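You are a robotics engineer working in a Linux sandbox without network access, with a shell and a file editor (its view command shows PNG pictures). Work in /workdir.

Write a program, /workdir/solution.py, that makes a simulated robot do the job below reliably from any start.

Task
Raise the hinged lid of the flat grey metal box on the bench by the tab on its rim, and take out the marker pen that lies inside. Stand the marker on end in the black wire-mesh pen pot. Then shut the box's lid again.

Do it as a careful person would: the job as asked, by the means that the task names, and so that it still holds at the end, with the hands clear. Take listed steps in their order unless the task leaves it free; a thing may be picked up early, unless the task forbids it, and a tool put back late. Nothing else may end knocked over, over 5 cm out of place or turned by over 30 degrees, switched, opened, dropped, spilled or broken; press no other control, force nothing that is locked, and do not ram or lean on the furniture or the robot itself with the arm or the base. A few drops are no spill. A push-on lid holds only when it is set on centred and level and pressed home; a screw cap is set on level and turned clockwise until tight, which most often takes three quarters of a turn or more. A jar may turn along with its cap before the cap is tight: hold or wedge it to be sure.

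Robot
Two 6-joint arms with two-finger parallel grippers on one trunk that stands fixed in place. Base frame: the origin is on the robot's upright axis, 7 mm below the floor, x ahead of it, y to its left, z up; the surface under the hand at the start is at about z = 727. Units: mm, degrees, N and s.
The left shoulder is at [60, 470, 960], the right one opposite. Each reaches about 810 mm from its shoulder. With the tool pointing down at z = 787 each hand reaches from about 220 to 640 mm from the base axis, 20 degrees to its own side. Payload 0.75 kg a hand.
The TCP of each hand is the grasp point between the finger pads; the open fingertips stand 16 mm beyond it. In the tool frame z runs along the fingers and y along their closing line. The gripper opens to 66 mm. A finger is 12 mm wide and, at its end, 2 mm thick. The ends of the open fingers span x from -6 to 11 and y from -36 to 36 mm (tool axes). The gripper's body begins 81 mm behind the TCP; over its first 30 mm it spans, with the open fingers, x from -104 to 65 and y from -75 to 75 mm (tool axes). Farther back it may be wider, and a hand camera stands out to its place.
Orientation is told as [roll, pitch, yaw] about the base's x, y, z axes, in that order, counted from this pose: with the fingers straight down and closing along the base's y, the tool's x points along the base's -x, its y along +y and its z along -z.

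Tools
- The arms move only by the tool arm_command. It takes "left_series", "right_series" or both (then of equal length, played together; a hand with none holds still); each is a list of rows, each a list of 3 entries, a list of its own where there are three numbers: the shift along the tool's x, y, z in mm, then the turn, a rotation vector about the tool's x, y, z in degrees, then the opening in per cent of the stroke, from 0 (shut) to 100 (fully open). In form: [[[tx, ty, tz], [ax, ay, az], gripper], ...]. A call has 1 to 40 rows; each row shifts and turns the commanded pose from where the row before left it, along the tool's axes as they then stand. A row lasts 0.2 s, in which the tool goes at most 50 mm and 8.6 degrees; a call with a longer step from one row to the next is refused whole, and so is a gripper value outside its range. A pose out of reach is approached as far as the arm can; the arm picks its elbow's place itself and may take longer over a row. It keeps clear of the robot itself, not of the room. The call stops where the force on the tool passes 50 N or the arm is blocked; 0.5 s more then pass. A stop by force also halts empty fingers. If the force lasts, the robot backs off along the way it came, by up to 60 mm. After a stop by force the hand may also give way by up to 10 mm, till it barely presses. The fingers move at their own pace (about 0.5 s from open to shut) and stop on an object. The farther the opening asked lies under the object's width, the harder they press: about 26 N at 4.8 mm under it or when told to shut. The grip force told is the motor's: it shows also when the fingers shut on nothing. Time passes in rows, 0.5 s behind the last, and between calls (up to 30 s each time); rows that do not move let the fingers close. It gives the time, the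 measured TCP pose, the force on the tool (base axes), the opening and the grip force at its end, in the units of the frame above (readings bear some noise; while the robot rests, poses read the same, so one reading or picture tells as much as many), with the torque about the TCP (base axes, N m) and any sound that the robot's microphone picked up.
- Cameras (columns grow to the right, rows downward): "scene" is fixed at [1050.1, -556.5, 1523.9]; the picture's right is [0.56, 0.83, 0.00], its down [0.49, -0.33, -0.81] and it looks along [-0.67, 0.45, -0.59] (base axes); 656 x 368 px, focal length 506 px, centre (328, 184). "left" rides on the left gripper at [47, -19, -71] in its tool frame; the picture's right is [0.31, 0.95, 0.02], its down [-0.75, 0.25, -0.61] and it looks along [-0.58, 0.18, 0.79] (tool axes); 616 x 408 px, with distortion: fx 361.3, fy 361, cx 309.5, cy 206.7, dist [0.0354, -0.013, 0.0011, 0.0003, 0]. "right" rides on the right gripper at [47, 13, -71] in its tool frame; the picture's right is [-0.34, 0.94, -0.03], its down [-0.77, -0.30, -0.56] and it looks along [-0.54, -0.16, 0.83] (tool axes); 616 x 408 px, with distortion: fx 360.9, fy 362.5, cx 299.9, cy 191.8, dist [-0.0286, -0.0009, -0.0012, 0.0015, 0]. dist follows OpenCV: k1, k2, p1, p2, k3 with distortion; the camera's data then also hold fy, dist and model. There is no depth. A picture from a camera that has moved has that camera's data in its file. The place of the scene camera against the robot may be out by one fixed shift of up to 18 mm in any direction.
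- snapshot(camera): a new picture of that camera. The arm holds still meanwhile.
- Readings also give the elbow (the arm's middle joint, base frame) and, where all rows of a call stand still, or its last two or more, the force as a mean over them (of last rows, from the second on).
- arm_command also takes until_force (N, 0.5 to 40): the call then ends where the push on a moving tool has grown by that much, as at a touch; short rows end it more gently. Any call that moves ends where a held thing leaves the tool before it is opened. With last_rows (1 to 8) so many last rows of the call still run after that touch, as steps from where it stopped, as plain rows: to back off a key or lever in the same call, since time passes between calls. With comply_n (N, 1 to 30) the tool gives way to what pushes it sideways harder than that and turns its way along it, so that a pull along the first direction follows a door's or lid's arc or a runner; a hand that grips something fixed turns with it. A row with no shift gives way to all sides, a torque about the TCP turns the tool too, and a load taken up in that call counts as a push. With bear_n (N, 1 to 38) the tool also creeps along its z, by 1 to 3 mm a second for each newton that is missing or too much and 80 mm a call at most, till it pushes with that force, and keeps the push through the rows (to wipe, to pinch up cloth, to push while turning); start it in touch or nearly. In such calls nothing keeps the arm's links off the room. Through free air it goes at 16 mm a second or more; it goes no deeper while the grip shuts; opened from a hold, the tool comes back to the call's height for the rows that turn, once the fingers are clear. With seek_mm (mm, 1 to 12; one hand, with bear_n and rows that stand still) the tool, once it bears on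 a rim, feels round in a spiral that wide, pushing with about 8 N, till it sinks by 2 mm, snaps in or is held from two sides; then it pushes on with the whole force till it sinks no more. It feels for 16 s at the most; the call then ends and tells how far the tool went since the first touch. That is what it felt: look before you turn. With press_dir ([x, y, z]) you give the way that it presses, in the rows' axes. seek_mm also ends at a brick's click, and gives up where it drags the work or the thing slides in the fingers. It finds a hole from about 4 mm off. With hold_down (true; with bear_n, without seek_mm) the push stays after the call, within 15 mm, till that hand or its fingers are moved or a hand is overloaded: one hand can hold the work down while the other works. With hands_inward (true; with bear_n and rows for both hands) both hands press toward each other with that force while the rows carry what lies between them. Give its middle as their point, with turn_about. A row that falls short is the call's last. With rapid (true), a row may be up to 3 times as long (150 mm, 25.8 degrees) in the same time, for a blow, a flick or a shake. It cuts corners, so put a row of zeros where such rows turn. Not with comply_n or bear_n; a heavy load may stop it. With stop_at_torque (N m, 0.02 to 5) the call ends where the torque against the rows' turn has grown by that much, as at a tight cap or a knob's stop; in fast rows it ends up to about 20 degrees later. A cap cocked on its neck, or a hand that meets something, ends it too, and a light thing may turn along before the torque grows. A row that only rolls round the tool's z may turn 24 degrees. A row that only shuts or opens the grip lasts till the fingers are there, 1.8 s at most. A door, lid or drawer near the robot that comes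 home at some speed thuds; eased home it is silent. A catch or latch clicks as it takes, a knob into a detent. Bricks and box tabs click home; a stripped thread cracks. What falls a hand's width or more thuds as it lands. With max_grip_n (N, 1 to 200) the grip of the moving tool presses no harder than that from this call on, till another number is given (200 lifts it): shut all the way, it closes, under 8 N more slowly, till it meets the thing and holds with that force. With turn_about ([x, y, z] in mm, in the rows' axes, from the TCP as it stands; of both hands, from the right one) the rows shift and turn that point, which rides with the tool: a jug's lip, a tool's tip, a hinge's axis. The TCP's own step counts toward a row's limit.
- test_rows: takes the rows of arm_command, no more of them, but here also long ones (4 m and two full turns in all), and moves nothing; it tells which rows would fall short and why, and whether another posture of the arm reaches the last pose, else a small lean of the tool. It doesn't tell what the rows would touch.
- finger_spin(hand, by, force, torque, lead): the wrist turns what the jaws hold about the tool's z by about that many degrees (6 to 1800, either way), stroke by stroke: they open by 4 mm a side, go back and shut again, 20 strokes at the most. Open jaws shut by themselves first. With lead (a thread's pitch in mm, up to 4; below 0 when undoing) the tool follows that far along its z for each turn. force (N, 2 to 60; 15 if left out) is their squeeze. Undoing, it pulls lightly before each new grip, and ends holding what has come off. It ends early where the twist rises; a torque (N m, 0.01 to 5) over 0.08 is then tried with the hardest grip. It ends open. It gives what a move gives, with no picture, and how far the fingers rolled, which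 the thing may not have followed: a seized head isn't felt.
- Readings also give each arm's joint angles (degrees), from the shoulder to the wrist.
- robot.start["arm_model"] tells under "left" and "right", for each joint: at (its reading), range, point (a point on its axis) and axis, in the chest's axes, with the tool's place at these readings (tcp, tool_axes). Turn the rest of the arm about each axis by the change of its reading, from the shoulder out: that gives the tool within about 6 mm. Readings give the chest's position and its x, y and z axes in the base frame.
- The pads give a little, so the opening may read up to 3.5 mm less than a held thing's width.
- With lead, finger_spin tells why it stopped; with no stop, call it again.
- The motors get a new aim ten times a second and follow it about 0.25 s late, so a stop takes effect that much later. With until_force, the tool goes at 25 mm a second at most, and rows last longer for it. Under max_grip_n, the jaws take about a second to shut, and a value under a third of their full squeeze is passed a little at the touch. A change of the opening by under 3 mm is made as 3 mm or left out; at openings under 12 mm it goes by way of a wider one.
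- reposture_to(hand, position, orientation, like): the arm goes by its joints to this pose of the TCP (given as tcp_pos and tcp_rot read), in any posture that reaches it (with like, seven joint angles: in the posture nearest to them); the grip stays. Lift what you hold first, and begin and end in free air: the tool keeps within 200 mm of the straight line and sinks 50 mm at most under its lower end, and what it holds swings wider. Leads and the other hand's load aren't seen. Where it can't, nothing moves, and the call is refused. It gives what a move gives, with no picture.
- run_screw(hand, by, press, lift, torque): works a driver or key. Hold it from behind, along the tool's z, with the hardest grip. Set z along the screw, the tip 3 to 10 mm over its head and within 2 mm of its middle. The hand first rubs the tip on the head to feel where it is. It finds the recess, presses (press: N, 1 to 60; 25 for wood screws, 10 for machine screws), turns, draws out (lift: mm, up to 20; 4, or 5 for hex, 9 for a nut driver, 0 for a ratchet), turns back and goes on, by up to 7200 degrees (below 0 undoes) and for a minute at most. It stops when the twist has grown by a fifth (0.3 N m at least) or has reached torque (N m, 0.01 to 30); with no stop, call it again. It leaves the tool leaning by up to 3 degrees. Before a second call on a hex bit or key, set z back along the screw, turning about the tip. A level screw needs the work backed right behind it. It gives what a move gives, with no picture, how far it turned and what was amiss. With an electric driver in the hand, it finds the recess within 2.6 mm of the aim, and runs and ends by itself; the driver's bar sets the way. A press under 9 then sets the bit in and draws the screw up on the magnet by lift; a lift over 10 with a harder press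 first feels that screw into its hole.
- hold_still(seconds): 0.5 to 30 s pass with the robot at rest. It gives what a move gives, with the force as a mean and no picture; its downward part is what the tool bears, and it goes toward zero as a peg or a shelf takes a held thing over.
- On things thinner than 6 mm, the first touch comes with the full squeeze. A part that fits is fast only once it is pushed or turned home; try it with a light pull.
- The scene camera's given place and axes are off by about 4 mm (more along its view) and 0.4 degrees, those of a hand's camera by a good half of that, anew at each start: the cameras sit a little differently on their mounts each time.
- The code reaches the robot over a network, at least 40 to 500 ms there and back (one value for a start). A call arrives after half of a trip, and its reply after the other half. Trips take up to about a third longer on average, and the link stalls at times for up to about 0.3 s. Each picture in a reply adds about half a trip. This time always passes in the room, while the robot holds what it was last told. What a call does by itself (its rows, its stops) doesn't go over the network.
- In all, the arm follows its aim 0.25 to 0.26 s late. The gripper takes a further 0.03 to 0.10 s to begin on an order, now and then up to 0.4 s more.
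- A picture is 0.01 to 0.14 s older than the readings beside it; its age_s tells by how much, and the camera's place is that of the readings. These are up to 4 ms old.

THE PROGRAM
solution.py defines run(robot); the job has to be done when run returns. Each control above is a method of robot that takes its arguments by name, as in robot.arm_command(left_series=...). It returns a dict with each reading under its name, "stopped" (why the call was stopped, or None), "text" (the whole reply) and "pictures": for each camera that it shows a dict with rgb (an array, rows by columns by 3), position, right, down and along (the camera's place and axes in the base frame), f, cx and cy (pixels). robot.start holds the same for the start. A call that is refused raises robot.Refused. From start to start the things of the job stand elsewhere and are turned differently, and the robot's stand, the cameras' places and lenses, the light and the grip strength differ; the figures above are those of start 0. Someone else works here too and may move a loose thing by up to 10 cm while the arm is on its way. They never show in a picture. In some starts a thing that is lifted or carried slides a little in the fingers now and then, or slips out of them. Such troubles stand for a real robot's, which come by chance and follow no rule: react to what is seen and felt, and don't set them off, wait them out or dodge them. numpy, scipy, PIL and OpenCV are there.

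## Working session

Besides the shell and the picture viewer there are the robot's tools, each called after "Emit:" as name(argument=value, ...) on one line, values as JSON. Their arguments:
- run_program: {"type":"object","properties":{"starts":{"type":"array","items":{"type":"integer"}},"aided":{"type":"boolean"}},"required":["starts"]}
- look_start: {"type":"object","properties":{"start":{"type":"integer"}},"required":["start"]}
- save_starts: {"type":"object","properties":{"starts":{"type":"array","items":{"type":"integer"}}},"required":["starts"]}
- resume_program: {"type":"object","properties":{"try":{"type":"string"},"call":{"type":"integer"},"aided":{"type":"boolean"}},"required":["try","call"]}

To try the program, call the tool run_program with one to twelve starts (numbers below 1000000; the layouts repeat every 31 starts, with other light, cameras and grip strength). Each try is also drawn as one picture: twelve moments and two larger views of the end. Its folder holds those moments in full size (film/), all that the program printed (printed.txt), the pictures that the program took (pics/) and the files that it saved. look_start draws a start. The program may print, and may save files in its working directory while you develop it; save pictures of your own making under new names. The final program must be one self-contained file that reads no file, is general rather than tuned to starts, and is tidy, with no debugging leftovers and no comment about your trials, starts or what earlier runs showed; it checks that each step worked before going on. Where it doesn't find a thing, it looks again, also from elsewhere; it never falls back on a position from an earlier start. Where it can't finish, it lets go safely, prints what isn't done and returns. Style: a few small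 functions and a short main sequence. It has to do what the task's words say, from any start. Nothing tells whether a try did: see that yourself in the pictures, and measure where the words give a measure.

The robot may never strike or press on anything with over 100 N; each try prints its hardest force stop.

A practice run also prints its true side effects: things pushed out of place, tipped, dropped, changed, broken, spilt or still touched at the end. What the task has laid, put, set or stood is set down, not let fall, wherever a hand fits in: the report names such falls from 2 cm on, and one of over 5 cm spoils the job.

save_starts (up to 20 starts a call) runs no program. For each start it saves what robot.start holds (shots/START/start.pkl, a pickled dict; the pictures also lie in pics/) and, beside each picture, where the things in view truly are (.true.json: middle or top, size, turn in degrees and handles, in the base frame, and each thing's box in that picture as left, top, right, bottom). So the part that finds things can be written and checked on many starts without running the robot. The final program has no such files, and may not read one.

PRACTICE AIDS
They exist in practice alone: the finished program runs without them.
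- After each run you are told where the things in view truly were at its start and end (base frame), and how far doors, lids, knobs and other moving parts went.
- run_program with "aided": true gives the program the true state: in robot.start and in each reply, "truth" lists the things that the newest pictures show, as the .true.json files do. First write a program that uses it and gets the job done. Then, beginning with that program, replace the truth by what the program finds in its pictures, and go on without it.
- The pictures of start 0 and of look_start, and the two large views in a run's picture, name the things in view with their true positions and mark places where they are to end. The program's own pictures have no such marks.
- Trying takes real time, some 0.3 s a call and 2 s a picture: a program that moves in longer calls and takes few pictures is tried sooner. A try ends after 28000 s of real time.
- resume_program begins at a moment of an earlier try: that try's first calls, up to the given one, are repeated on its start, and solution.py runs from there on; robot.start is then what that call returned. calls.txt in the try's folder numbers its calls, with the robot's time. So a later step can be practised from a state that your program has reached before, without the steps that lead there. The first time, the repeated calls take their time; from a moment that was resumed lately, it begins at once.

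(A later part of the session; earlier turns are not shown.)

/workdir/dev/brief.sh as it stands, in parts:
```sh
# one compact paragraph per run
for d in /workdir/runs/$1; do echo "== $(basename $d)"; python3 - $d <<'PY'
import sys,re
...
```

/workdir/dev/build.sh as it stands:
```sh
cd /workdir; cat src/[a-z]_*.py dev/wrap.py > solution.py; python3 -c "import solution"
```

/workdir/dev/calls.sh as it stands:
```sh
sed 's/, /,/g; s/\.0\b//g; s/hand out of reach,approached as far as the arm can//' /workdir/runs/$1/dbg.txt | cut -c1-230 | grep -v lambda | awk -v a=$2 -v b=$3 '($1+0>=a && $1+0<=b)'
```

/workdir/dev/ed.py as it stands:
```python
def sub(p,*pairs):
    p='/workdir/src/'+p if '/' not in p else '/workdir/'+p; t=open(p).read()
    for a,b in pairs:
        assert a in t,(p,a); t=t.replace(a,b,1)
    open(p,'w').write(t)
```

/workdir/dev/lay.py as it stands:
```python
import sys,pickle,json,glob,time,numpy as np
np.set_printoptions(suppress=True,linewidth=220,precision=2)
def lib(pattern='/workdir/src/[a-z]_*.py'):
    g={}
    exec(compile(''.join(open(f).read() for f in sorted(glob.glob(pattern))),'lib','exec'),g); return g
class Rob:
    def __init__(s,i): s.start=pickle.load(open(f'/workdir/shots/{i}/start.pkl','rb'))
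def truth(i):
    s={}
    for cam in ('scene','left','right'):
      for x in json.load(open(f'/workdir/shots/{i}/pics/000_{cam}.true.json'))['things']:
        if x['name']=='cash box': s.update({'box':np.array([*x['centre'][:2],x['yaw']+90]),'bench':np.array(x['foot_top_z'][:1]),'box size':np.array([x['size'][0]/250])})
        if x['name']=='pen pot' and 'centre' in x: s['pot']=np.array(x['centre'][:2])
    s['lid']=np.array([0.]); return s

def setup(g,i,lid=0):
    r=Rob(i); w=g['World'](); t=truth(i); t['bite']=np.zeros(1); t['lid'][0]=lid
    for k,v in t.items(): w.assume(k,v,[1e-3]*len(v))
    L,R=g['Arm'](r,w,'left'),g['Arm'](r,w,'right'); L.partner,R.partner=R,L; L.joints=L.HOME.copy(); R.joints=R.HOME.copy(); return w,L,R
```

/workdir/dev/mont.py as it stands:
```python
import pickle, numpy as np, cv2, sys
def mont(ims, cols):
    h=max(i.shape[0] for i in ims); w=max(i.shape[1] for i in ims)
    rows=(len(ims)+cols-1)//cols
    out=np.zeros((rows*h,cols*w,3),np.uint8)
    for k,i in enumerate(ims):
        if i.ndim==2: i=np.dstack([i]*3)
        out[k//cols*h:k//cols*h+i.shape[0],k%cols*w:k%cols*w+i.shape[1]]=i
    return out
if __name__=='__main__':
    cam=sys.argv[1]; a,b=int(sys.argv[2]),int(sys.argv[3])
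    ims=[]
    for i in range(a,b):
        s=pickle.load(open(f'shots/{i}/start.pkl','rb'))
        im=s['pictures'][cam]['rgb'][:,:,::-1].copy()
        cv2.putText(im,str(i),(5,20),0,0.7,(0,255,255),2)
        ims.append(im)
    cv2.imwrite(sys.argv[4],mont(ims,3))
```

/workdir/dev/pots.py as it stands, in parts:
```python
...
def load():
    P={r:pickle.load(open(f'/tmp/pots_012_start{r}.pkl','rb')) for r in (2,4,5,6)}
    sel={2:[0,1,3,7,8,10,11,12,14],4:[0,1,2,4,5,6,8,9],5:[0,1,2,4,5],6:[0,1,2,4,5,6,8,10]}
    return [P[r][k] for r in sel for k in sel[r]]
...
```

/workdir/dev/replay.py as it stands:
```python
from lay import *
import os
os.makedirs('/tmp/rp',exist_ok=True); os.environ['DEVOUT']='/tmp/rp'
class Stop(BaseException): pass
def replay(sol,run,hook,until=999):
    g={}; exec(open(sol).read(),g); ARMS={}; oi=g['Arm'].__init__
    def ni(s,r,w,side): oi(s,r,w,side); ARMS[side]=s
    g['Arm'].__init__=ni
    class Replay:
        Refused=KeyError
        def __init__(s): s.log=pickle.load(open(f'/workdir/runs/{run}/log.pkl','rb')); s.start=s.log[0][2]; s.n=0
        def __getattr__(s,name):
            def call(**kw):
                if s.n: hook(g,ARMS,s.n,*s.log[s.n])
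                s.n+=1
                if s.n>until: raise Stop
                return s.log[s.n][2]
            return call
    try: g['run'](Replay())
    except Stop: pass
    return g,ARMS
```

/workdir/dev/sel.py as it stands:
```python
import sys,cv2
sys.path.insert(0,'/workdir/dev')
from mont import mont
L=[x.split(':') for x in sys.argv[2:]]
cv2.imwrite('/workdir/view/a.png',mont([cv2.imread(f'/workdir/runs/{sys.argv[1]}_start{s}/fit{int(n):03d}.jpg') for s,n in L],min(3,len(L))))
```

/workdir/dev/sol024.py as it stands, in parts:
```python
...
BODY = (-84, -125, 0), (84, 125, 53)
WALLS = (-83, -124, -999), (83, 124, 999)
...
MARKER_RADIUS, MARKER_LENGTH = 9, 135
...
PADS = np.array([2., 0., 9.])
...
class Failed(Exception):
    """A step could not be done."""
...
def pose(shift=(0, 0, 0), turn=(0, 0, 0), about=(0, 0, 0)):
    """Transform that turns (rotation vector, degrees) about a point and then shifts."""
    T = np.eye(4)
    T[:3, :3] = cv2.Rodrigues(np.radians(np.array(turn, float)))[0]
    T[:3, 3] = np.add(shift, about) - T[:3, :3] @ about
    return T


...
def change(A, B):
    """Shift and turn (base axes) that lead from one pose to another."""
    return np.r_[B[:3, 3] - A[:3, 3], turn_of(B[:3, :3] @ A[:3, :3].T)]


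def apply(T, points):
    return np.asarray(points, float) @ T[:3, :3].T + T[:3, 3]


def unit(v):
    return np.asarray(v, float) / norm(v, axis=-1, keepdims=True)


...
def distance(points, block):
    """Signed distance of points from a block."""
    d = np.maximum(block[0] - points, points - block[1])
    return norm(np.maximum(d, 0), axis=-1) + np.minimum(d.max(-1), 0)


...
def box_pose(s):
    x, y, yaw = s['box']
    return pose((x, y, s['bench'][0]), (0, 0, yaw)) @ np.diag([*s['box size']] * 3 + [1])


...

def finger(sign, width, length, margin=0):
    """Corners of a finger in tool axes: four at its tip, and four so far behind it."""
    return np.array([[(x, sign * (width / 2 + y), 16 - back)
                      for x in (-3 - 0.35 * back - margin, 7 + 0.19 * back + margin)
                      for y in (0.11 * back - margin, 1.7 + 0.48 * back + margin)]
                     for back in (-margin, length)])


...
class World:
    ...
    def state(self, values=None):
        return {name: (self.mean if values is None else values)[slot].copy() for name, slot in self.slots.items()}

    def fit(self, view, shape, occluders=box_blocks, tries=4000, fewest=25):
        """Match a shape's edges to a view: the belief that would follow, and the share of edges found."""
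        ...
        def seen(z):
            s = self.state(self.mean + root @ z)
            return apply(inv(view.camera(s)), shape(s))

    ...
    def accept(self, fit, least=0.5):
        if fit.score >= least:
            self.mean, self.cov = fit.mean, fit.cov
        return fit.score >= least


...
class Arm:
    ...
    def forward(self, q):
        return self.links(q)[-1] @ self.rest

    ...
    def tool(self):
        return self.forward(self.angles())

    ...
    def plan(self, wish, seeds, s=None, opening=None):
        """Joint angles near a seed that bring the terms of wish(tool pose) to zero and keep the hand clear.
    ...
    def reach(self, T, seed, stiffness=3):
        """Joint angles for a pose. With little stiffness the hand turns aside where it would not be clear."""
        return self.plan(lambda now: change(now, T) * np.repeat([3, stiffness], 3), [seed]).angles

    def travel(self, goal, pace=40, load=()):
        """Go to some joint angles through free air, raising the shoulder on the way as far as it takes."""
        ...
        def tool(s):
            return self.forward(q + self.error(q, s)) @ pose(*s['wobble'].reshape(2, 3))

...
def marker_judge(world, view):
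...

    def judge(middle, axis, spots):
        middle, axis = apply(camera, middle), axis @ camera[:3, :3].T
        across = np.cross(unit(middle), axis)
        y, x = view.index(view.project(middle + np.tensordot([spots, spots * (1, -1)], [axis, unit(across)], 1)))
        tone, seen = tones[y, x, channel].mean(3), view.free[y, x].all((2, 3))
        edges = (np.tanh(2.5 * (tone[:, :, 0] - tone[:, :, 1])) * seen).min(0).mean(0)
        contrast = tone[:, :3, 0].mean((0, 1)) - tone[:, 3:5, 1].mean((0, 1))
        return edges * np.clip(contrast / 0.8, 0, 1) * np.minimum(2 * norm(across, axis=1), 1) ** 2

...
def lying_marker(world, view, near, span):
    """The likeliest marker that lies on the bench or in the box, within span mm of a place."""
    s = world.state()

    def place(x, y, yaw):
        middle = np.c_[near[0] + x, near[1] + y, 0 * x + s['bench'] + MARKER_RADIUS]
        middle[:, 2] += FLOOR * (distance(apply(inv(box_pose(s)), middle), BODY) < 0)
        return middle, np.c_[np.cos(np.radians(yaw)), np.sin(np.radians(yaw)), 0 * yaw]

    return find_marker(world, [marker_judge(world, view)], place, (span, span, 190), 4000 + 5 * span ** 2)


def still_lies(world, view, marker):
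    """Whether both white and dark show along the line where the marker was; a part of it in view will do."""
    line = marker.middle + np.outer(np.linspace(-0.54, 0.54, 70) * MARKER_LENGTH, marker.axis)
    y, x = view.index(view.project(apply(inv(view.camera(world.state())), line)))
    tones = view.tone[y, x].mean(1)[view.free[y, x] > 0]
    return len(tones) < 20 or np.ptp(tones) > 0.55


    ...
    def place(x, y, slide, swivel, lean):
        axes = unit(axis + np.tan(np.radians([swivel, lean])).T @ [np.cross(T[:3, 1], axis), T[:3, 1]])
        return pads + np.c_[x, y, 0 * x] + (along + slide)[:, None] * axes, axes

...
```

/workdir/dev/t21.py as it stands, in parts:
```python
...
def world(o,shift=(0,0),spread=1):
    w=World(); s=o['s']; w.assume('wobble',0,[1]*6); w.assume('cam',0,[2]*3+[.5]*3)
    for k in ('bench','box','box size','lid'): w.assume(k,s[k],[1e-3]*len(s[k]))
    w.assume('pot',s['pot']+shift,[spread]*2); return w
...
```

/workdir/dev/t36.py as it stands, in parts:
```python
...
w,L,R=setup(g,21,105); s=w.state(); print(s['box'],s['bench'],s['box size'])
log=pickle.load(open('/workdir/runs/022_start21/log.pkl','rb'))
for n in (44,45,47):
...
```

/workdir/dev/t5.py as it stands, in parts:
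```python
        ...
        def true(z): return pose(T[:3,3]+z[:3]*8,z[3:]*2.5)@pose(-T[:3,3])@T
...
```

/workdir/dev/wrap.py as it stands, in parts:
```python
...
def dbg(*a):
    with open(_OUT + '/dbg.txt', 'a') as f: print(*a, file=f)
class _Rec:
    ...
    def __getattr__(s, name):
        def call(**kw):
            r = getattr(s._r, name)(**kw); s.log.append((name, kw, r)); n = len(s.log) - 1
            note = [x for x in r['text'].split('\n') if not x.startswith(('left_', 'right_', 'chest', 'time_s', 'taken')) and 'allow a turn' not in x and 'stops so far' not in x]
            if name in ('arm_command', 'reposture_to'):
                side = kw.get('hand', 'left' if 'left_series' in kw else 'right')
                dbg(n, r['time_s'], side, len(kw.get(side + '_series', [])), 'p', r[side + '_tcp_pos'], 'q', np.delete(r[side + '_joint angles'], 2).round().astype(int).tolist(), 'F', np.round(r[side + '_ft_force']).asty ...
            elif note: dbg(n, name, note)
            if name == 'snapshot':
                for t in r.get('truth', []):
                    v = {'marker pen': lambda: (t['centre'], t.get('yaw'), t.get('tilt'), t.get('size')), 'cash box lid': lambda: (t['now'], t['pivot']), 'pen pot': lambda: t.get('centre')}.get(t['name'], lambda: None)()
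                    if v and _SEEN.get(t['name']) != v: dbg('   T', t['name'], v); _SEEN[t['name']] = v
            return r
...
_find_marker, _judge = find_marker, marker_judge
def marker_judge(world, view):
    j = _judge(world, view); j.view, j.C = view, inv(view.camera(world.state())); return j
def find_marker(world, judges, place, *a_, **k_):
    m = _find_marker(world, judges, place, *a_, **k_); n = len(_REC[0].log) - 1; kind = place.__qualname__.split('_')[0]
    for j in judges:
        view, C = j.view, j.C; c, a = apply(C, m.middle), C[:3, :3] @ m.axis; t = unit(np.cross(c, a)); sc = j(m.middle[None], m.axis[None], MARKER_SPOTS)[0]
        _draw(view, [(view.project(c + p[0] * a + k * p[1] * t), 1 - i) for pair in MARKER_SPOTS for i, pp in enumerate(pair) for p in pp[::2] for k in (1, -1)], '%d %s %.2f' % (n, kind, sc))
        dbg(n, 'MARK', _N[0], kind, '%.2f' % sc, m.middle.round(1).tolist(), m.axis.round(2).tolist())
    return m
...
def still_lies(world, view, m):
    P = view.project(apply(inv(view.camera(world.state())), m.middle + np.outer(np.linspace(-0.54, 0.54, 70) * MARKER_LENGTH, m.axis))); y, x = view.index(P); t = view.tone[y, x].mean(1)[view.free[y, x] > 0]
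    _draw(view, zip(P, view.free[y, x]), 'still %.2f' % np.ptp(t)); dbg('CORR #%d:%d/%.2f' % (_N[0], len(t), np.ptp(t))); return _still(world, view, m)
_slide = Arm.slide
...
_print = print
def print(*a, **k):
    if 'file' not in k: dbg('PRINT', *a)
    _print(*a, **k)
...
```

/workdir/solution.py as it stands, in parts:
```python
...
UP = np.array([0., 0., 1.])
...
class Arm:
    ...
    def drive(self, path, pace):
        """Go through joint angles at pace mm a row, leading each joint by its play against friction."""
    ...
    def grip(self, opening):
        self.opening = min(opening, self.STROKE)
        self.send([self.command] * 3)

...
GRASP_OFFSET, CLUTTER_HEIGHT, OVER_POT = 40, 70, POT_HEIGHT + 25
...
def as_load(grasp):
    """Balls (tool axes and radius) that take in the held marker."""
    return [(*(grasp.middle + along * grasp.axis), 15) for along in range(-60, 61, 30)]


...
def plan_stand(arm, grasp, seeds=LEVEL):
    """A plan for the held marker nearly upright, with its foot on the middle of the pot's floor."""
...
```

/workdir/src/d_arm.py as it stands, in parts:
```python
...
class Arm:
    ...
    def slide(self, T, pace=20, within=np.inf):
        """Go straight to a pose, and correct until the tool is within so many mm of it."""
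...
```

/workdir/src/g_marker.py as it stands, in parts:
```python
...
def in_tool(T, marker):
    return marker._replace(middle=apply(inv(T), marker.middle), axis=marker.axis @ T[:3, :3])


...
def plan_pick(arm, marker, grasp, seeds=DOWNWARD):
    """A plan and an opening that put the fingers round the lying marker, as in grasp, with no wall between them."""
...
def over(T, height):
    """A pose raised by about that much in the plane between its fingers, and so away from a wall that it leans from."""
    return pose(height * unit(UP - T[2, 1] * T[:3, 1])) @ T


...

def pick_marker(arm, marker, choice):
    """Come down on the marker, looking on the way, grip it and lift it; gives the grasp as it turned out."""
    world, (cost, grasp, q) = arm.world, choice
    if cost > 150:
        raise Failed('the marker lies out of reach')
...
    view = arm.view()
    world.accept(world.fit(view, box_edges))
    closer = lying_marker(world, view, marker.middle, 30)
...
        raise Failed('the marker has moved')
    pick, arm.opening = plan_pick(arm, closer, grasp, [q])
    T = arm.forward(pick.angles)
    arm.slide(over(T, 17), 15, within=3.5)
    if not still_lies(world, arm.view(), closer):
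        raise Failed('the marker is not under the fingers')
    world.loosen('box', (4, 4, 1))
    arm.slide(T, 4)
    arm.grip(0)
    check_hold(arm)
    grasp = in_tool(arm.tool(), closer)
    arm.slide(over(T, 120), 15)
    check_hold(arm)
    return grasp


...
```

View /workdir/view/a.png

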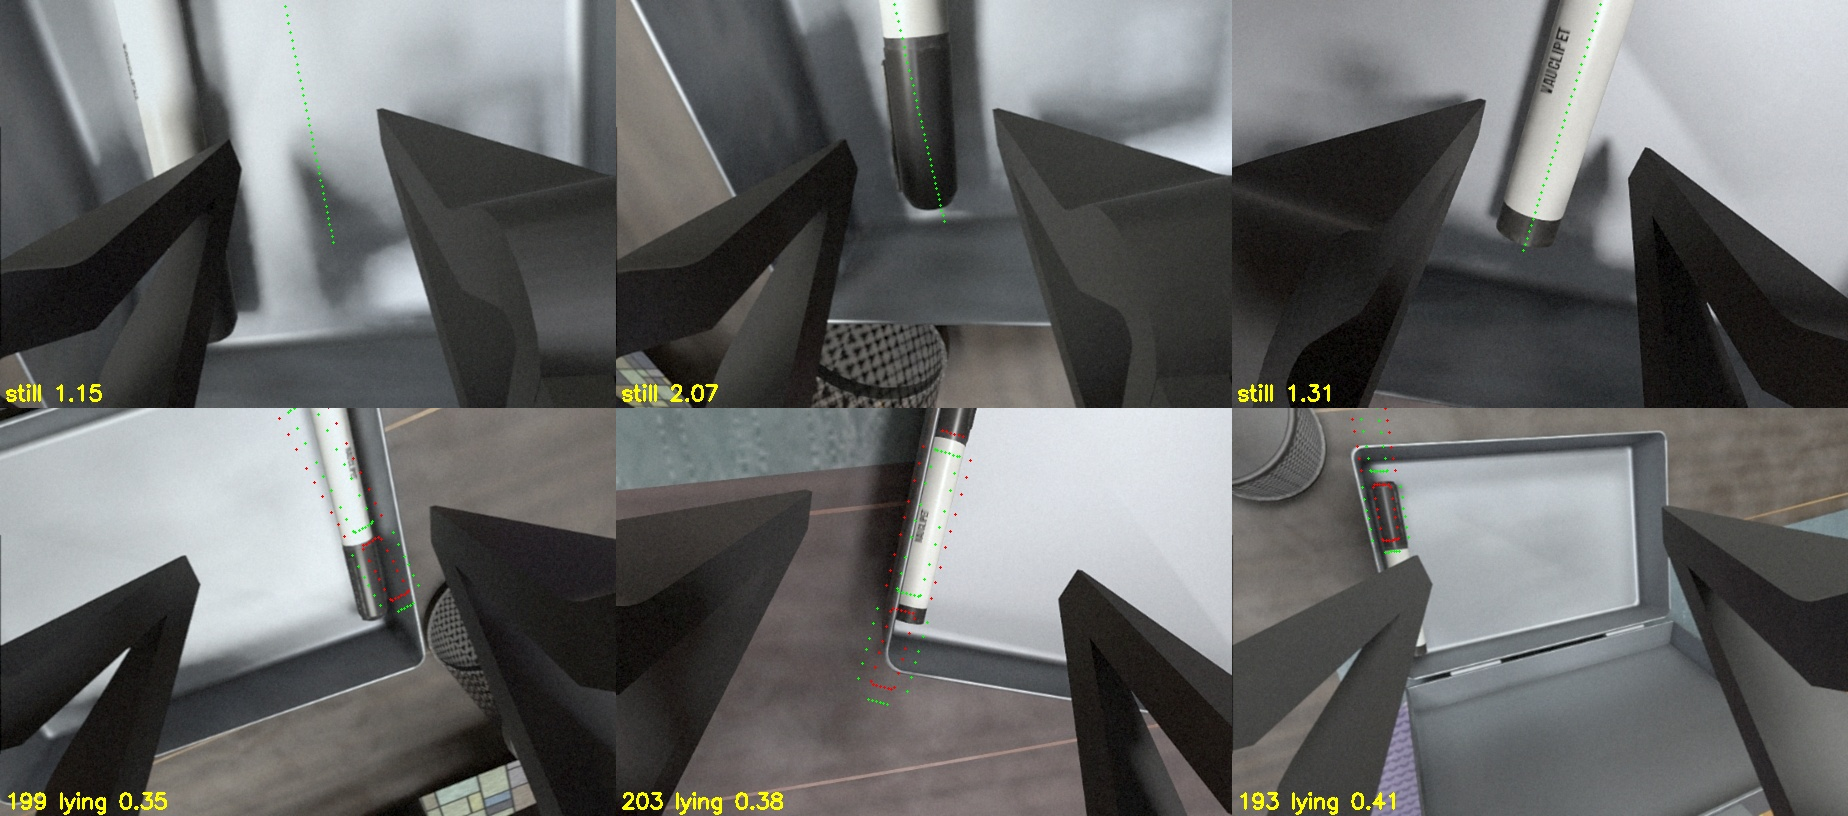

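```bash
cd /workdir/dev && python3 - <<'EOF'
from ed import sub
sub('g_marker.py',
('''    toward_camera = 1.4 * (grasp.middle - PADS) * np.sign(grasp.middle[0])
    arm.travel(arm.reach(over(arm.forward(q), 110) @ pose(toward_camera), q))
    view = arm.view()
    world.accept(world.fit(view, box_edges))
    closer = lying_marker(world, view, marker.middle, 30)
    if closer.score < 0.4 or closer.axis @ marker.axis < 0.95:
        raise Failed('the marker has moved')
    pick, arm.opening = plan_pick(arm, closer, grasp, [q])
''','''    marker = closer_look(arm, marker, q)
    pick, arm.opening = plan_pick(arm, marker, grasp, [q])
'''),
("arm.view(), closer)","arm.view(), marker)"),("in_tool(arm.tool(), closer)","in_tool(arm.tool(), marker)"),
('''def pick_marker(''','''def closer_look(arm, marker, q):
    """The marker as seen whole from above its grasp, where the arm's errors are nearly those of the grasp."""
    above = over(arm.forward(q), 110)

    def wish(T):
        rays = unit(apply(inv(T @ arm.mount), ends_of(marker.middle, marker.axis)))
        return np.r_[change(T, above) * (0.05, 0.05, 1, 1, 1, 1), 200 * np.maximum(np.abs(rays[:, 1]) - 0.37, 0)]

    arm.travel(arm.plan(wish, [q]).angles)
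    view = arm.view()
    arm.world.accept(arm.world.fit(view, box_edges))
    closer = lying_marker(arm.world, view, marker.middle, 30)
    if closer.score < 0.4 or closer.axis @ marker.axis < 0.95:
        raise Failed('the marker has moved')
    return closer


def pick_marker('''))
sub('e_find.py',
('''    return find_marker(world, [marker_judge(world, view)], place, (span, span, 190), 4000 + 5 * span ** 2)
''','''    def judge(middle, axis, spots):
        walls = distance(apply(box, ends_of(middle, axis)), WALLS)
        return by_looks(middle, axis, spots) * ((walls < 8).all(0) | (walls > -8).all(0))

    return find_marker(world, [judge], place, (span, span, 190), 4000 + 5 * span ** 2)
'''),
('''    """The likeliest marker that lies on the bench or in the box, within span mm of a place."""
    s = world.state()
''','''    """The likeliest marker that lies wholly in the box or wholly on the bench, within span mm of a place."""
    s, by_looks = world.state(), marker_judge(world, view)
    box = inv(box_pose(s))
'''),
("distance(apply(inv(box_pose(s)), middle), BODY)","distance(apply(box, middle), WALLS)"),
('''    """Whether both white and dark show along the line where the marker was; a part of it in view will do."""''',
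 '''    """Whether white still meets dark sharply along the marker's line; either end of it in view will do."""'''),
('''    tones = view.tone[y, x].mean(1)[view.free[y, x] > 0]
    return len(tones) < 20 or np.ptp(tones) > 0.55
''','''    tone, seen = view.tone[y, x].mean(1), view.free[y, x]
    return (np.abs(tone[2:] - tone[:-2]) * seen[2:] * seen[:-2]).max() > 0.7
'''))
sub('b_shapes.py',('''def finger(sign''','''def ends_of(middle, axis):
    return np.array([middle + end * MARKER_LENGTH / 2 * axis for end in (-1, 1)])


def finger(sign'''))
sub('dev/wrap.py',("t = view.tone[y, x].mean(1)[view.free[y, x] > 0]","t = view.tone[y, x].mean(1)[view.free[y, x] > 0]; st = np.abs(t[2:] - t[:-2]).max()"),("'still %.2f' % np.ptp(t)","'still %.2f' % st"),("'CORR #%d:%d/%.2f' % (_N[0], len(t), np.ptp(t))","'CORR #%d:%.1f' % (_N[0], st)"))
EOF
cat > t41.py <<'EOF'
from replay import *
t=open('sol024.py').read().replace("dbg('CORR #%d:%d/%.2f' % (_N[0], len(t), np.ptp(t)))","_print('%.2f/%.2f'%(np.ptp(t),np.abs(t[2:] - t[:-2]).max()),end=' ')")
open('/tmp/s.py','w').write(t)
replay('/tmp/s.py',sys.argv[1],lambda *a:0,int(sys.argv[2]))
EOF
(OMP_NUM_THREADS=1 python3 t41.py 024_start26 110 > /tmp/a0 & sleep 1; OMP_NUM_THREADS=1 python3 t41.py 024_start24 290 > /tmp/a1; wait); cat /tmp/a0; echo; cat /tmp/a1
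```

```text
1.15/0.47 2.07/1.46 1.70/1.40 1.74/1.53 
1.67/1.00 1.69/1.16 1.63/1.33 1.89/0.86 1.75/1.10 2.01/1.61 1.92/0.88 1.59/1.15 1.94/0.85 1.86/1.10 1.75/1.10 1.31/1.15 
```

```bash
cd /workdir/dev && sed -i "s/_print('%.2f\/%.2f'%(np.ptp(t),np.abs(t\[2:\] - t\[:-2\]).max())/_print('%.2f\/%.2f'%(np.abs(t[3:] - t[:-3]).max(),np.abs(t[4:] - t[:-4]).max())/" t41.py && (OMP_NUM_THREADS=1 python3 t41.py 024_start26 60 > /tmp/a0 & sleep 1; OMP_NUM_THREADS=1 python3 t41.py 024_start24 180 > /tmp/a1; wait); cat /tmp/a0; echo; cat /tmp/a1
python3 - <<'EOF'
from ed import sub
sub('g_marker.py',
('''    marker = closer_look(arm, marker, q)
    pick, arm.opening = plan_pick(arm, marker, grasp, [q])
    T = arm.forward(pick.angles)
    arm.slide(over(T, 17), 15, within=3.5)
    if not still_lies(world, arm.view(), marker):
        raise Failed('the marker is not under the fingers')
''','''    for _ in range(2):
        marker = closer_look(arm, marker, q)
        pick, arm.opening = plan_pick(arm, marker, grasp, [q])
        T = arm.forward(pick.angles)
        arm.slide(over(T, 17), 15, within=3.5)
        if still_lies(world, arm.view(), marker):
            break
'''))
EOF
```

```text
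0.60/0.70 1.38/1.37 
1.20/1.26 1.22/1.26 1.36/1.40 1.09/1.07 1.16/1.19 1.60/1.66 1.02/1.00 1.17/1.11 
```

```bash
cd /workdir/dev && python3 - <<'EOF'
from ed import sub
sub('e_find.py',("(np.abs(tone[2:] - tone[:-2]) * seen[2:] * seen[:-2]).max() > 0.7","(np.abs(tone[3:] - tone[:-3]) * seen[3:] * seen[:-3]).max() > 0.8"))
sub('dev/wrap.py',("np.abs(t[2:] - t[:-2])","np.abs(t[3:] - t[:-3])"),
("    j = _judge(world, view); j.view, j.C = view, inv(view.camera(world.state())); return j","    j = _judge(world, view); j.view, j.C = view, inv(view.camera(world.state())); _LAST[0] = j; return j\n_LAST = [None]"),
("    for j in judges:\n","    for j in judges:\n        if not hasattr(j, 'view'): j = _LAST[0]\n"))
import json,collections
c=collections.Counter()
for i in range(40):
    for cam in ('scene','left','right'):
        for x in json.load(open(f'/workdir/shots/{i}/pics/000_{cam}.true.json'))['things']:
            if x['name']=='pen pot' and 'size' in x: c[str(x['size'])]+=1
            if x['name']=='cash box lid': c['lid',x['now']]+=1
print(c)
EOF
cat > x_drop.py <<'EOF'

_line_up, _DROPS = line_up, [0.45, 0.8]
def line_up(arm, watcher, grasp):
    if _DROPS:
        share = _DROPS.pop(0); q = plan_stand(arm, grasp).angles
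        goal = arm.reach(pose(OVER_POT * UP) @ arm.forward(q), q); drive = arm.drive
        def cut(path, pace):
            n = int(share * len(path)); drive(path[:n], pace); arm.grip(35); arm.grip(0); return drive(path[n:], pace)
        arm.drive = cut
        try: arm.travel(goal, 25, as_load(grasp))
        finally: del arm.drive
    return _line_up(arm, watcher, grasp)
EOF
cd ..; cat src/[a-z]_*.py dev/x_drop.py dev/wrap.py > solution.py; python3 -c "import solution"; cp solution.py dev/sol025.py
```

```text
Counter({('lid', -0.0): 120, '[80.0, 80.0, 98.0]': 120, '[55.0, 55.0]': 102})
```

Emit:
run_program(starts=[27,28,29], aided=true)

```text
start 27: the program ran to its end; ended at 662 s after 215 calls; force stops 0; side effects: marker on the floor; picture: runs/025_start27/film.png
truly, at the start (base frame, mm): cash box lid middle [387.0, 11.0, 795.0], turned to -0.0 degrees (shut 0.0, open 105.0); pen pot top [277.0, -356.0, 722.0], turned -56.0 degrees; cash box middle [391.0, 10.0, 745.0], turned -97.0 degrees; pen pot middle [277.0, -356.0, 767.0], turned -56.0 degrees; orange carrying handle middle [413.0, -397.0, 788.0], turned to -0.0 degrees (shut 0.0, open 95.0); craft case lid middle [402.0, -397.0, 777.0], turned to -0.0 degrees (shut 0.0, open 112.0); orange clasp middle [347.0, -400.0, 761.0], turned to -0.0 degrees (shut 0.0, open 80.0); craft case middle [400.0, -397.0, 744.0], turned -87.0 degrees
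truly, at the end (base frame, mm): cash box lid middle [527.0, -7.0, 858.0], turned to 105.0 degrees (shut 0.0, open 105.0); marker pen middle [35.0, 678.0, 6.0], turned -146.0 degrees; pen pot top [277.0, -356.0, 722.0], turned -56.0 degrees; orange carrying handle middle [413.0, -397.0, 788.0], turned to -0.0 degrees (shut 0.0, open 95.0); craft case lid middle [402.0, -397.0, 777.0], turned to -0.0 degrees (shut 0.0, open 112.0); orange clasp middle [347.0, -400.0, 761.0], turned to -0.0 degrees (shut 0.0, open 80.0); pen pot middle [277.0, -356.0, 767.0], turned -56.0 degrees; craft case middle [400.0, -397.0, 744.0], turned -87.0 degrees
truly, parts that move: cash box lid turns from 0 (shut) to 105 (open) degrees: -0 at the start, -0 to 105 on the way, 105 at the end; orange carrying handle turns from 0 (shut) to 95 (open) degrees: -0 at the start, -0 to -0 on the way, -0 at the end; craft case lid turns from 0 (shut) to 112 (open) degrees: -0 at the start, -0 to -0 on the way, -0 at the end; orange clasp turns from 0 (shut) to 80 (open) degrees: -0 at the start, -0 to -0 on the way, -0 at the end
trying to stand the marker in the pot: the marker has moved
trying to stand the marker in the pot: the marker is not in the fingers
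trying to stand the marker in the pot: the marker is not in the pot
trying to stand the marker in the pot: the marker is not in the pot
trying to stand the marker in the pot: the marker is not in the pot
trying to stand the marker in the pot: the marker is not in the pot
not done: stand the marker in the pot

start 28: the program ran to its end; ended at 452 s after 163 calls; force stops 0; side effects: marker was dropped, not set down; picture: runs/025_start28/film.png
truly, at the start (base frame, mm): cash box lid middle [426.0, -3.0, 798.0], turned to -0.0 degrees (shut 0.0, open 105.0); pen pot top [333.0, -282.0, 732.0], turned -26.0 degrees; pen pot middle [333.0, -282.0, 777.0], turned -26.0 degrees; orange carrying handle middle [476.0, -423.0, 799.0], turned to -0.0 degrees (shut 0.0, open 95.0); craft case lid middle [467.0, -428.0, 788.0], turned to -0.0 degrees (shut 0.0, open 112.0); cash box middle [429.0, -2.0, 753.0], turned -74.0 degrees; orange clasp middle [418.0, -455.0, 772.0], turned to -0.0 degrees (shut 0.0, open 80.0); craft case middle [465.0, -429.0, 754.0], turned -61.0 degrees; card trimming middle [582.0, -357.0, 730.0], turned 64.0 degrees; card trimming middle [601.0, -347.0, 731.0], turned 28.0 degrees; beige film offcut middle [570.0, -382.0, 729.0], its own corners [[562.0, -367.0, 729.0], [565.0, -397.0, 729.0], [578.0, -396.0, 729.0], [575.0, -366.0, 729.0]], 100% lying open; card trimming middle [596.0, -383.0, 730.0], turned -22.0 degrees; card trimming middle [609.0, -370.0, 731.0], turned -54.0 degrees; pink film offcut middle [572.0, -413.0, 729.0], its own corners [[566.0, -406.0, 729.0], [567.0, -422.0, 729.0], [578.0, -421.0, 729.0], [577.0, -405.0, 729.0]], 100% lying open; green film offcut middle [610.0, -378.0, 729.0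], its own corners [[593.0, -358.0, 730.0], [601.0, -400.0, 729.0], [626.0, -397.0, 731.0], [620.0, -354.0, 729.0]], 100% lying open; card trimming middle [600.0, -397.0, 731.0], turned -20.0 degrees
truly, at the end (base frame, mm): cash box lid middle [395.0, -38.0, 798.0], turned to -0.0 degrees (shut 0.0, open 105.0); marker pen middle [336.0, -276.0, 800.0], turned 119.0 degrees; pen pot top [333.0, -282.0, 732.0], turned -26.0 degrees; orange carrying handle middle [476.0, -423.0, 799.0], turned to -0.0 degrees (shut 0.0, open 95.0); craft case lid middle [467.0, -428.0, 788.0], turned to -0.0 degrees (shut 0.0, open 112.0); orange clasp middle [418.0, -455.0, 772.0], turned to -0.0 degrees (shut 0.0, open 80.0); pen pot middle [333.0, -282.0, 777.0], turned -26.0 degrees; craft case middle [465.0, -429.0, 754.0], turned -61.0 degrees
truly, parts that move: cash box lid turns from 0 (shut) to 105 (open) degrees: -0 at the start, -0 to 105 on the way, -0 at the end; orange carrying handle turns from 0 (shut) to 95 (open) degrees: -0 at the start, -0 to -0 on the way, -0 at the end; craft case lid turns from 0 (shut) to 112 (open) degrees: -0 at the start, -0 to -0 on the way, -0 at the end; orange clasp turns from 0 (shut) to 80 (open) degrees: -0 at the start, -0 to -0 on the way, -0 at the end
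trying to stand the marker in the pot: the marker is not in the fingers
trying to stand the marker in the pot: the marker is not in the fingers

start 29: the program ran to its end; ended at 673 s after 233 calls; force stops 0; side effects: marker was dropped, not set down; picture: runs/025_start29/film.png
truly, at the start (base frame, mm): cash box lid middle [417.0, -22.0, 797.0], turned to -0.0 degrees (shut 0.0, open 105.0); pen pot middle [275.0, -371.0, 776.0], turned -139.0 degrees; cash box middle [421.0, -23.0, 752.0], turned -106.0 degrees; orange clasp middle [402.0, -478.0, 770.0], turned to -0.0 degrees (shut 0.0, open 80.0); craft case lid middle [457.0, -480.0, 786.0], turned to -0.0 degrees (shut 0.0, open 112.0); craft case middle [455.0, -480.0, 753.0], turned -92.0 degrees; card trimming middle [558.0, -377.0, 728.0], turned 62.0 degrees; beige film offcut middle [545.0, -401.0, 727.0], its own corners [[537.0, -387.0, 727.0], [539.0, -416.0, 727.0], [552.0, -416.0, 727.0], [551.0, -386.0, 727.0]], 100% lying open; card trimming middle [578.0, -367.0, 729.0], turned 26.0 degrees; pink film offcut middle [546.0, -433.0, 727.0], its own corners [[540.0, -425.0, 727.0], [541.0, -442.0, 727.0], [551.0, -441.0, 727.0], [551.0, -424.0, 727.0]], 100% lying open; card trimming middle [570.0, -404.0, 729.0], turned -24.0 degrees; card trimming middle [585.0, -391.0, 729.0], turned -56.0 degrees; green film offcut middle [585.0, -399.0, 727.0], its own corners [[569.0, -378.0, 728.0], [575.0, -421.0, 727.0], [601.0, -419.0, 729.0], [596.0, -375.0, 727.0]], 100% lying open; cream film offcut middle [549.0, -454.0, 732.0], its own corners [[562.0, -457.0, 729.0], [543.0, -444.0, 732.0], [542.0, -449.0, 739.0], [560.0, -460.0, 737.0]], 86% lying open; card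 trimming middle [574.0, -418.0, 729.0], turned -22.0 degrees; card trimming middle [559.0, -438.0, 729.0], turned -27.0 degrees
truly, at the end (base frame, mm): cash box lid middle [427.0, -20.0, 797.0], turned to -0.0 degrees (shut 0.0, open 105.0); marker pen middle [272.0, -372.0, 798.0], turned -32.0 degrees; orange carrying handle middle [467.0, -522.0, 797.0], turned to -0.0 degrees (shut 0.0, open 95.0); pen pot middle [275.0, -371.0, 776.0], turned -139.0 degrees; craft case lid middle [457.0, -521.0, 786.0], turned to -0.0 degrees (shut 0.0, open 112.0); craft case middle [455.0, -521.0, 753.0], turned -96.0 degrees
truly, parts that move: cash box lid turns from 0 (shut) to 105 (open) degrees: -0 at the start, -0 to 105 on the way, -0 at the end; orange clasp turns from 0 (shut) to 80 (open) degrees: -0 at the start, -0 to -0 on the way, -0 at the end; craft case lid turns from 0 (shut) to 112 (open) degrees: -0 at the start, -0 to -0 on the way, -0 at the end; orange carrying handle turns from 0 (shut) to 95 (open) degrees: -0 at the start, -0 to -0 on the way, -0 at the end
trying to stand the marker in the pot: the marker is not in the fingers
trying to stand the marker in the pot: the marker is not in the fingers
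trying to stand the marker in the pot: the marker is not in the fingers
trying to stand the marker in the pot: the marker is not in the fingers
trying to stand the marker in the pot: the marker is not in the fingers
```

```bash
cd /workdir && cat > dev/moves.py <<'EOF'
from lay import *
for run in sorted(glob.glob('/workdir/runs/'+sys.argv[1])):
  log=pickle.load(open(run+'/log.pkl','rb')); last={}; out=[]
  for n,(name,kw,r) in enumerate(log):
    for t in r.get('truth',[]):
        p=t.get('pivot') or t.get('centre'); k=t['name']
        if p is None or k not in ('cash box lid','craft case lid','pen pot') or (k=='pen pot' and t.get('size')!=[80,80,98]): continue
        if k in last and np.linalg.norm(np.subtract(p,last[k][0]))>2.5: out.append('%d-%d%s %s%s'%(last[k][1],n,next(iter(kw))[0],k[:2],np.subtract(p,last[k][0])[:2].astype(int).tolist()))
        last[k]=p,n
  print(run[14:],*out,sep='; ')
EOF
cd dev; python3 moves.py '025*'; sh brief.sh '025*[89]' | tr -s ' '
```

```text
025_start27
025_start28; 45-46r ca[8, 6]; 71-72r ca[-2, -2]; 137-138l ca[-8, -1]; 139-140l ca[-9, -1]; 141-142l ca[-3, 1]; 142-143l ca[-1, -6]; 154-155l ca[3, -18]; 155-156l ca[2, 0]; 156-157l ca[7, -11]; 157-158l ca[-1, -1]; 158-159l ca[-10, -1]; 159-160l ca[-15, -9]; 160-161l ca[1, -5]
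025_start29; 31-32l ca[3, -2]; 63-64r ca[5, 1]; 82-86r cr[0, -4]; 143-144r ca[-4, 1]; 173-176c cr[-1, -38]
== 025_start28
B(-0,507,21) P[333,-282,777] b91 p76 b83 b69 b72 b60 B(18.7,510,22) M[433,-2,741],-73,0 b59 c+1.1 B(41,511,22) M[433,-1,741],-73,0 b60 c+1.0 B(71,511,22) b71 c+4.5 r0-6 B(105,511,22) b66 p59 b79 #15L82 c_r60$1 b81 #17L73 c#18:1.2 cy+4z+5 
 the marker is not in the fingers
 B(105,519,28) M[453,-37,741],-28,179 p62 b77 #21L88 c_r70$7 b80 #23L68 c#24:0.5 b77 #26L69 c#27:0.5 cy-6z+10 <74 right thud> 
 the marker is not in the fingers
 B(105,516,26) M[256,-73,736],2,54 p62 b85 #30L14 b83 #32L29 b75 #34L36 p63 #36S03 p61 #38S15 p59 #40S16 b78 #42L40 b59 #44L61 c_r60$1 b15! #46L80 c#47:0.6 b03! #49L79 c#50:0.7 cy+1z+4 M[339,-283,915],-153,89 p65 p68 #53H72 #54H74 cy+1z+0 M[333,-274,800],146,87 p57 M[336,-276,800],119,90 p56 #57S81 b61 b62 b71 cbite+8.0 B(74.1,494,18) b63 c+1.3 <146 left row 3 (left hand): the held thing left the tool; the commanded pose is> B(40.3,493,18) b24! <153 left row 4 (left hand): the held thing left the tool; the commanded pose is> B(18.5,492,17) b19! r-2-11 <160 left row 4 (left hand): the held thing left the tool; the commanded pose is> <161 left thud> B(-0,479,-28) b87
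== 025_start29
B(-0,499,-46) P[275,-371,776] b86 p78 b81 b92 b77 b65 B(18.8,500,-47) M[422,-24,739],-106,0 b58 c+0.7 B(41.9,502,-48) M[423,-26,739],-106,0 b71 c+1.4 B(68.6,502,-48) M[424,-26,739],-106,0 b73 c+1.3 r0-5 B(105,505,-50) M[427,-27,739],-106,0 b68 p70 b67 #15L79 c_r70$1 b78 #17L63 c#18:1.4 cy+1z+3 <48 right row 9 (right hand): the held thing left the tool; the commanded pose i> 
 the marker is not in the fingers
 B(105,505,-48) M[425,-39,740],-103,18 p70 b70 #21L78 c_r70$1 b77 #23L60 c#24:1.2 cy+2z+4 <65 right row 7 (right hand): the held thing left the tool; the commanded pose i> 
 the marker is not in the fingers
 B(105,510,-47) M[422,-47,740],-99,36 p70 b71 #27L79 c_r70$1 b80 #29L57 c#30:1.2 cy+2z+4 <84 right thud> 
 the marker is not in the fingers
 B(105,512,-46) M[497,-205,734],54,145 p70 b72 #33L26 b76 #35L24 b61 #37L32 p70 #39S09 p60 #41S33 p60 #43S06 b65 #45L79 c_r70$1 b61 #47L74 c#48:0.8 cy-0z+3 <116 right row 5 (right hand): the held thing left the tool; the commanded pose i> 
 the marker is not in the fingers
 M[493,-205,734],51,145 p71 b73 #51L26 b77 #53L23 b60 #55L31 p72 #57S08 p62 #59S32 p61 #61S05 b59 #63L81 c_r70$1 b64 #65L73 c#66:0.9 cy+0z+5 
 the marker is not in the fingers
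 B(105,508,-45) M[440,-348,736],-41,126 p71 b71 #69L26 b77 #71L25 b61 #73L29 p71 #75S06 p65 #77S34 p61 #79S05 b69 #81L80 c_r70$2 b00! #83L72 c#84:0.9 cy+1z+4 M[284,-388,902],91,92 p66 p68 #87H72 #88H60 cy-1z+9 M[270,-371,798],159,92 p55 <193 right right: row 1 (row 1: the arm can't take that pose from this posture; s> M[272,-372,798],-32,90 p63 #91S68 b67 b53 b73 cbite+6.2 <211 left row 4 (left hand): the held thing left the tool; the commanded pose is> <212 left row 6 (left hand): the held thing left the tool; the commanded pose is> B(71.6,508,-45) b92 c+9.3 B(35.2,508,-45) b68 c-7.3 B(12.3,508,-45) b75 c+2.6 <225 left thud> r-1-10 B(-0,508,-45) b77
```

```bash
cd /workdir && sh dev/calls.sh 025_start28 132 146 | cut -c1-150; grep -A1 "bite" runs/025_start28/dbg.txt | head -3 | cut -c1-100; grep SWING runs/025_start2[89]/dbg.txt; python3 dev/sel.py 025 28:58 28:59 28:60 28:61 28:18 28:24
```

```text
132 FIT 58 box 0.61 ok (0.51/19 0.55/23 0.61/49 0.62/50) [724.1] [438.7,6.4,20.1] [0.947] [105]
133 389 left 25 p [561.2,67.2,989.3] q [32,32,71,38,36,113] F [-18,12,-2] w 40 0.1
134 FIT 59 box 0.62 ok [724.3] [437.9,6.6,20.2] [0.947] [105]
135 392.3 left 4 p [555.8,67.1,953.4] q [33,33,76,43,31,107] F [3,-2,6] w 40 0
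136 FIT 60 box 0.71 ok [724.4] [437.6,6.8,20.2] [0.946] [105]
137 395.4 left 4 p [550.6,66,938.8] q [33,34,78,46,29,104] F [5,-1,6] w 40 0.1
138 397.6 left 3 p [551.2,66.4,936.4] q [33,34,78,46,29,103] F [0,2,4] w 24.1 11.4
139 399 left 4 p [551.6,66.2,934.1] q [33,34,79,48,28,101] F [7,-1,8] w 23.3 8.9
140 401.1 left 3 p [534.4,62.9,934.1] q [36,31,85,48,20,96] F [20,-12,-4] w 22.4 6
141 402.6 left 4 p [514.8,58.7,937.8] q [39,27,92,58,11,83] F [18,-11,-8] w 22.3 6
142 404.2 left 5 p [493.5,55.6,940.1] q [44,24,98,63,-1,77] F [15,-10,-9] w 21.9 4.9
143 405.6 left 4 p [477.6,47.7,937.6] q [49,24,100,80,-12,58] F [14,-10,-7] w 21.4 2.9
144 407.1 left 4 p [457.5,41.2,935.7] q [55,25,102,76,-23,60] F [1,-1,8] w 21.4 3.3
145 FIT 61 box 0.63 ok [724.3] [438.5,6.4,20.2] [0.946] [67.9]
146 410.3 left 3 p [441.7,34.4,922.1] q [60,28,101,78,-34,56] F [1,-1,1] w 20.7 0.2 NOTE ['stopped in row 3 (left hand): the held thing left the tool;
CORR bite+8.0
140 401.1 left 3 p [534.4, 62.9, 934.1] q [36, 31, 85, 48, 20, 96] F [20, -12, -4] w 22.4 6.0
runs/025_start28/dbg.txt:SWING 2 2 1 3 1 2 2 1 2 3 6 3 1 1 -0
runs/025_start28/dbg.txt:SWING -2 0 3 4 6 -1 3 2 1 1 1 1 8 11 6
runs/025_start29/dbg.txt:SWING 1 2 1 3 3 5 5 2 4 2 1 1 0 1 1
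runs/025_start29/dbg.txt:SWING 4 4 7 7 6 10 7 4 1 3 2 2 -0 2 -1
```

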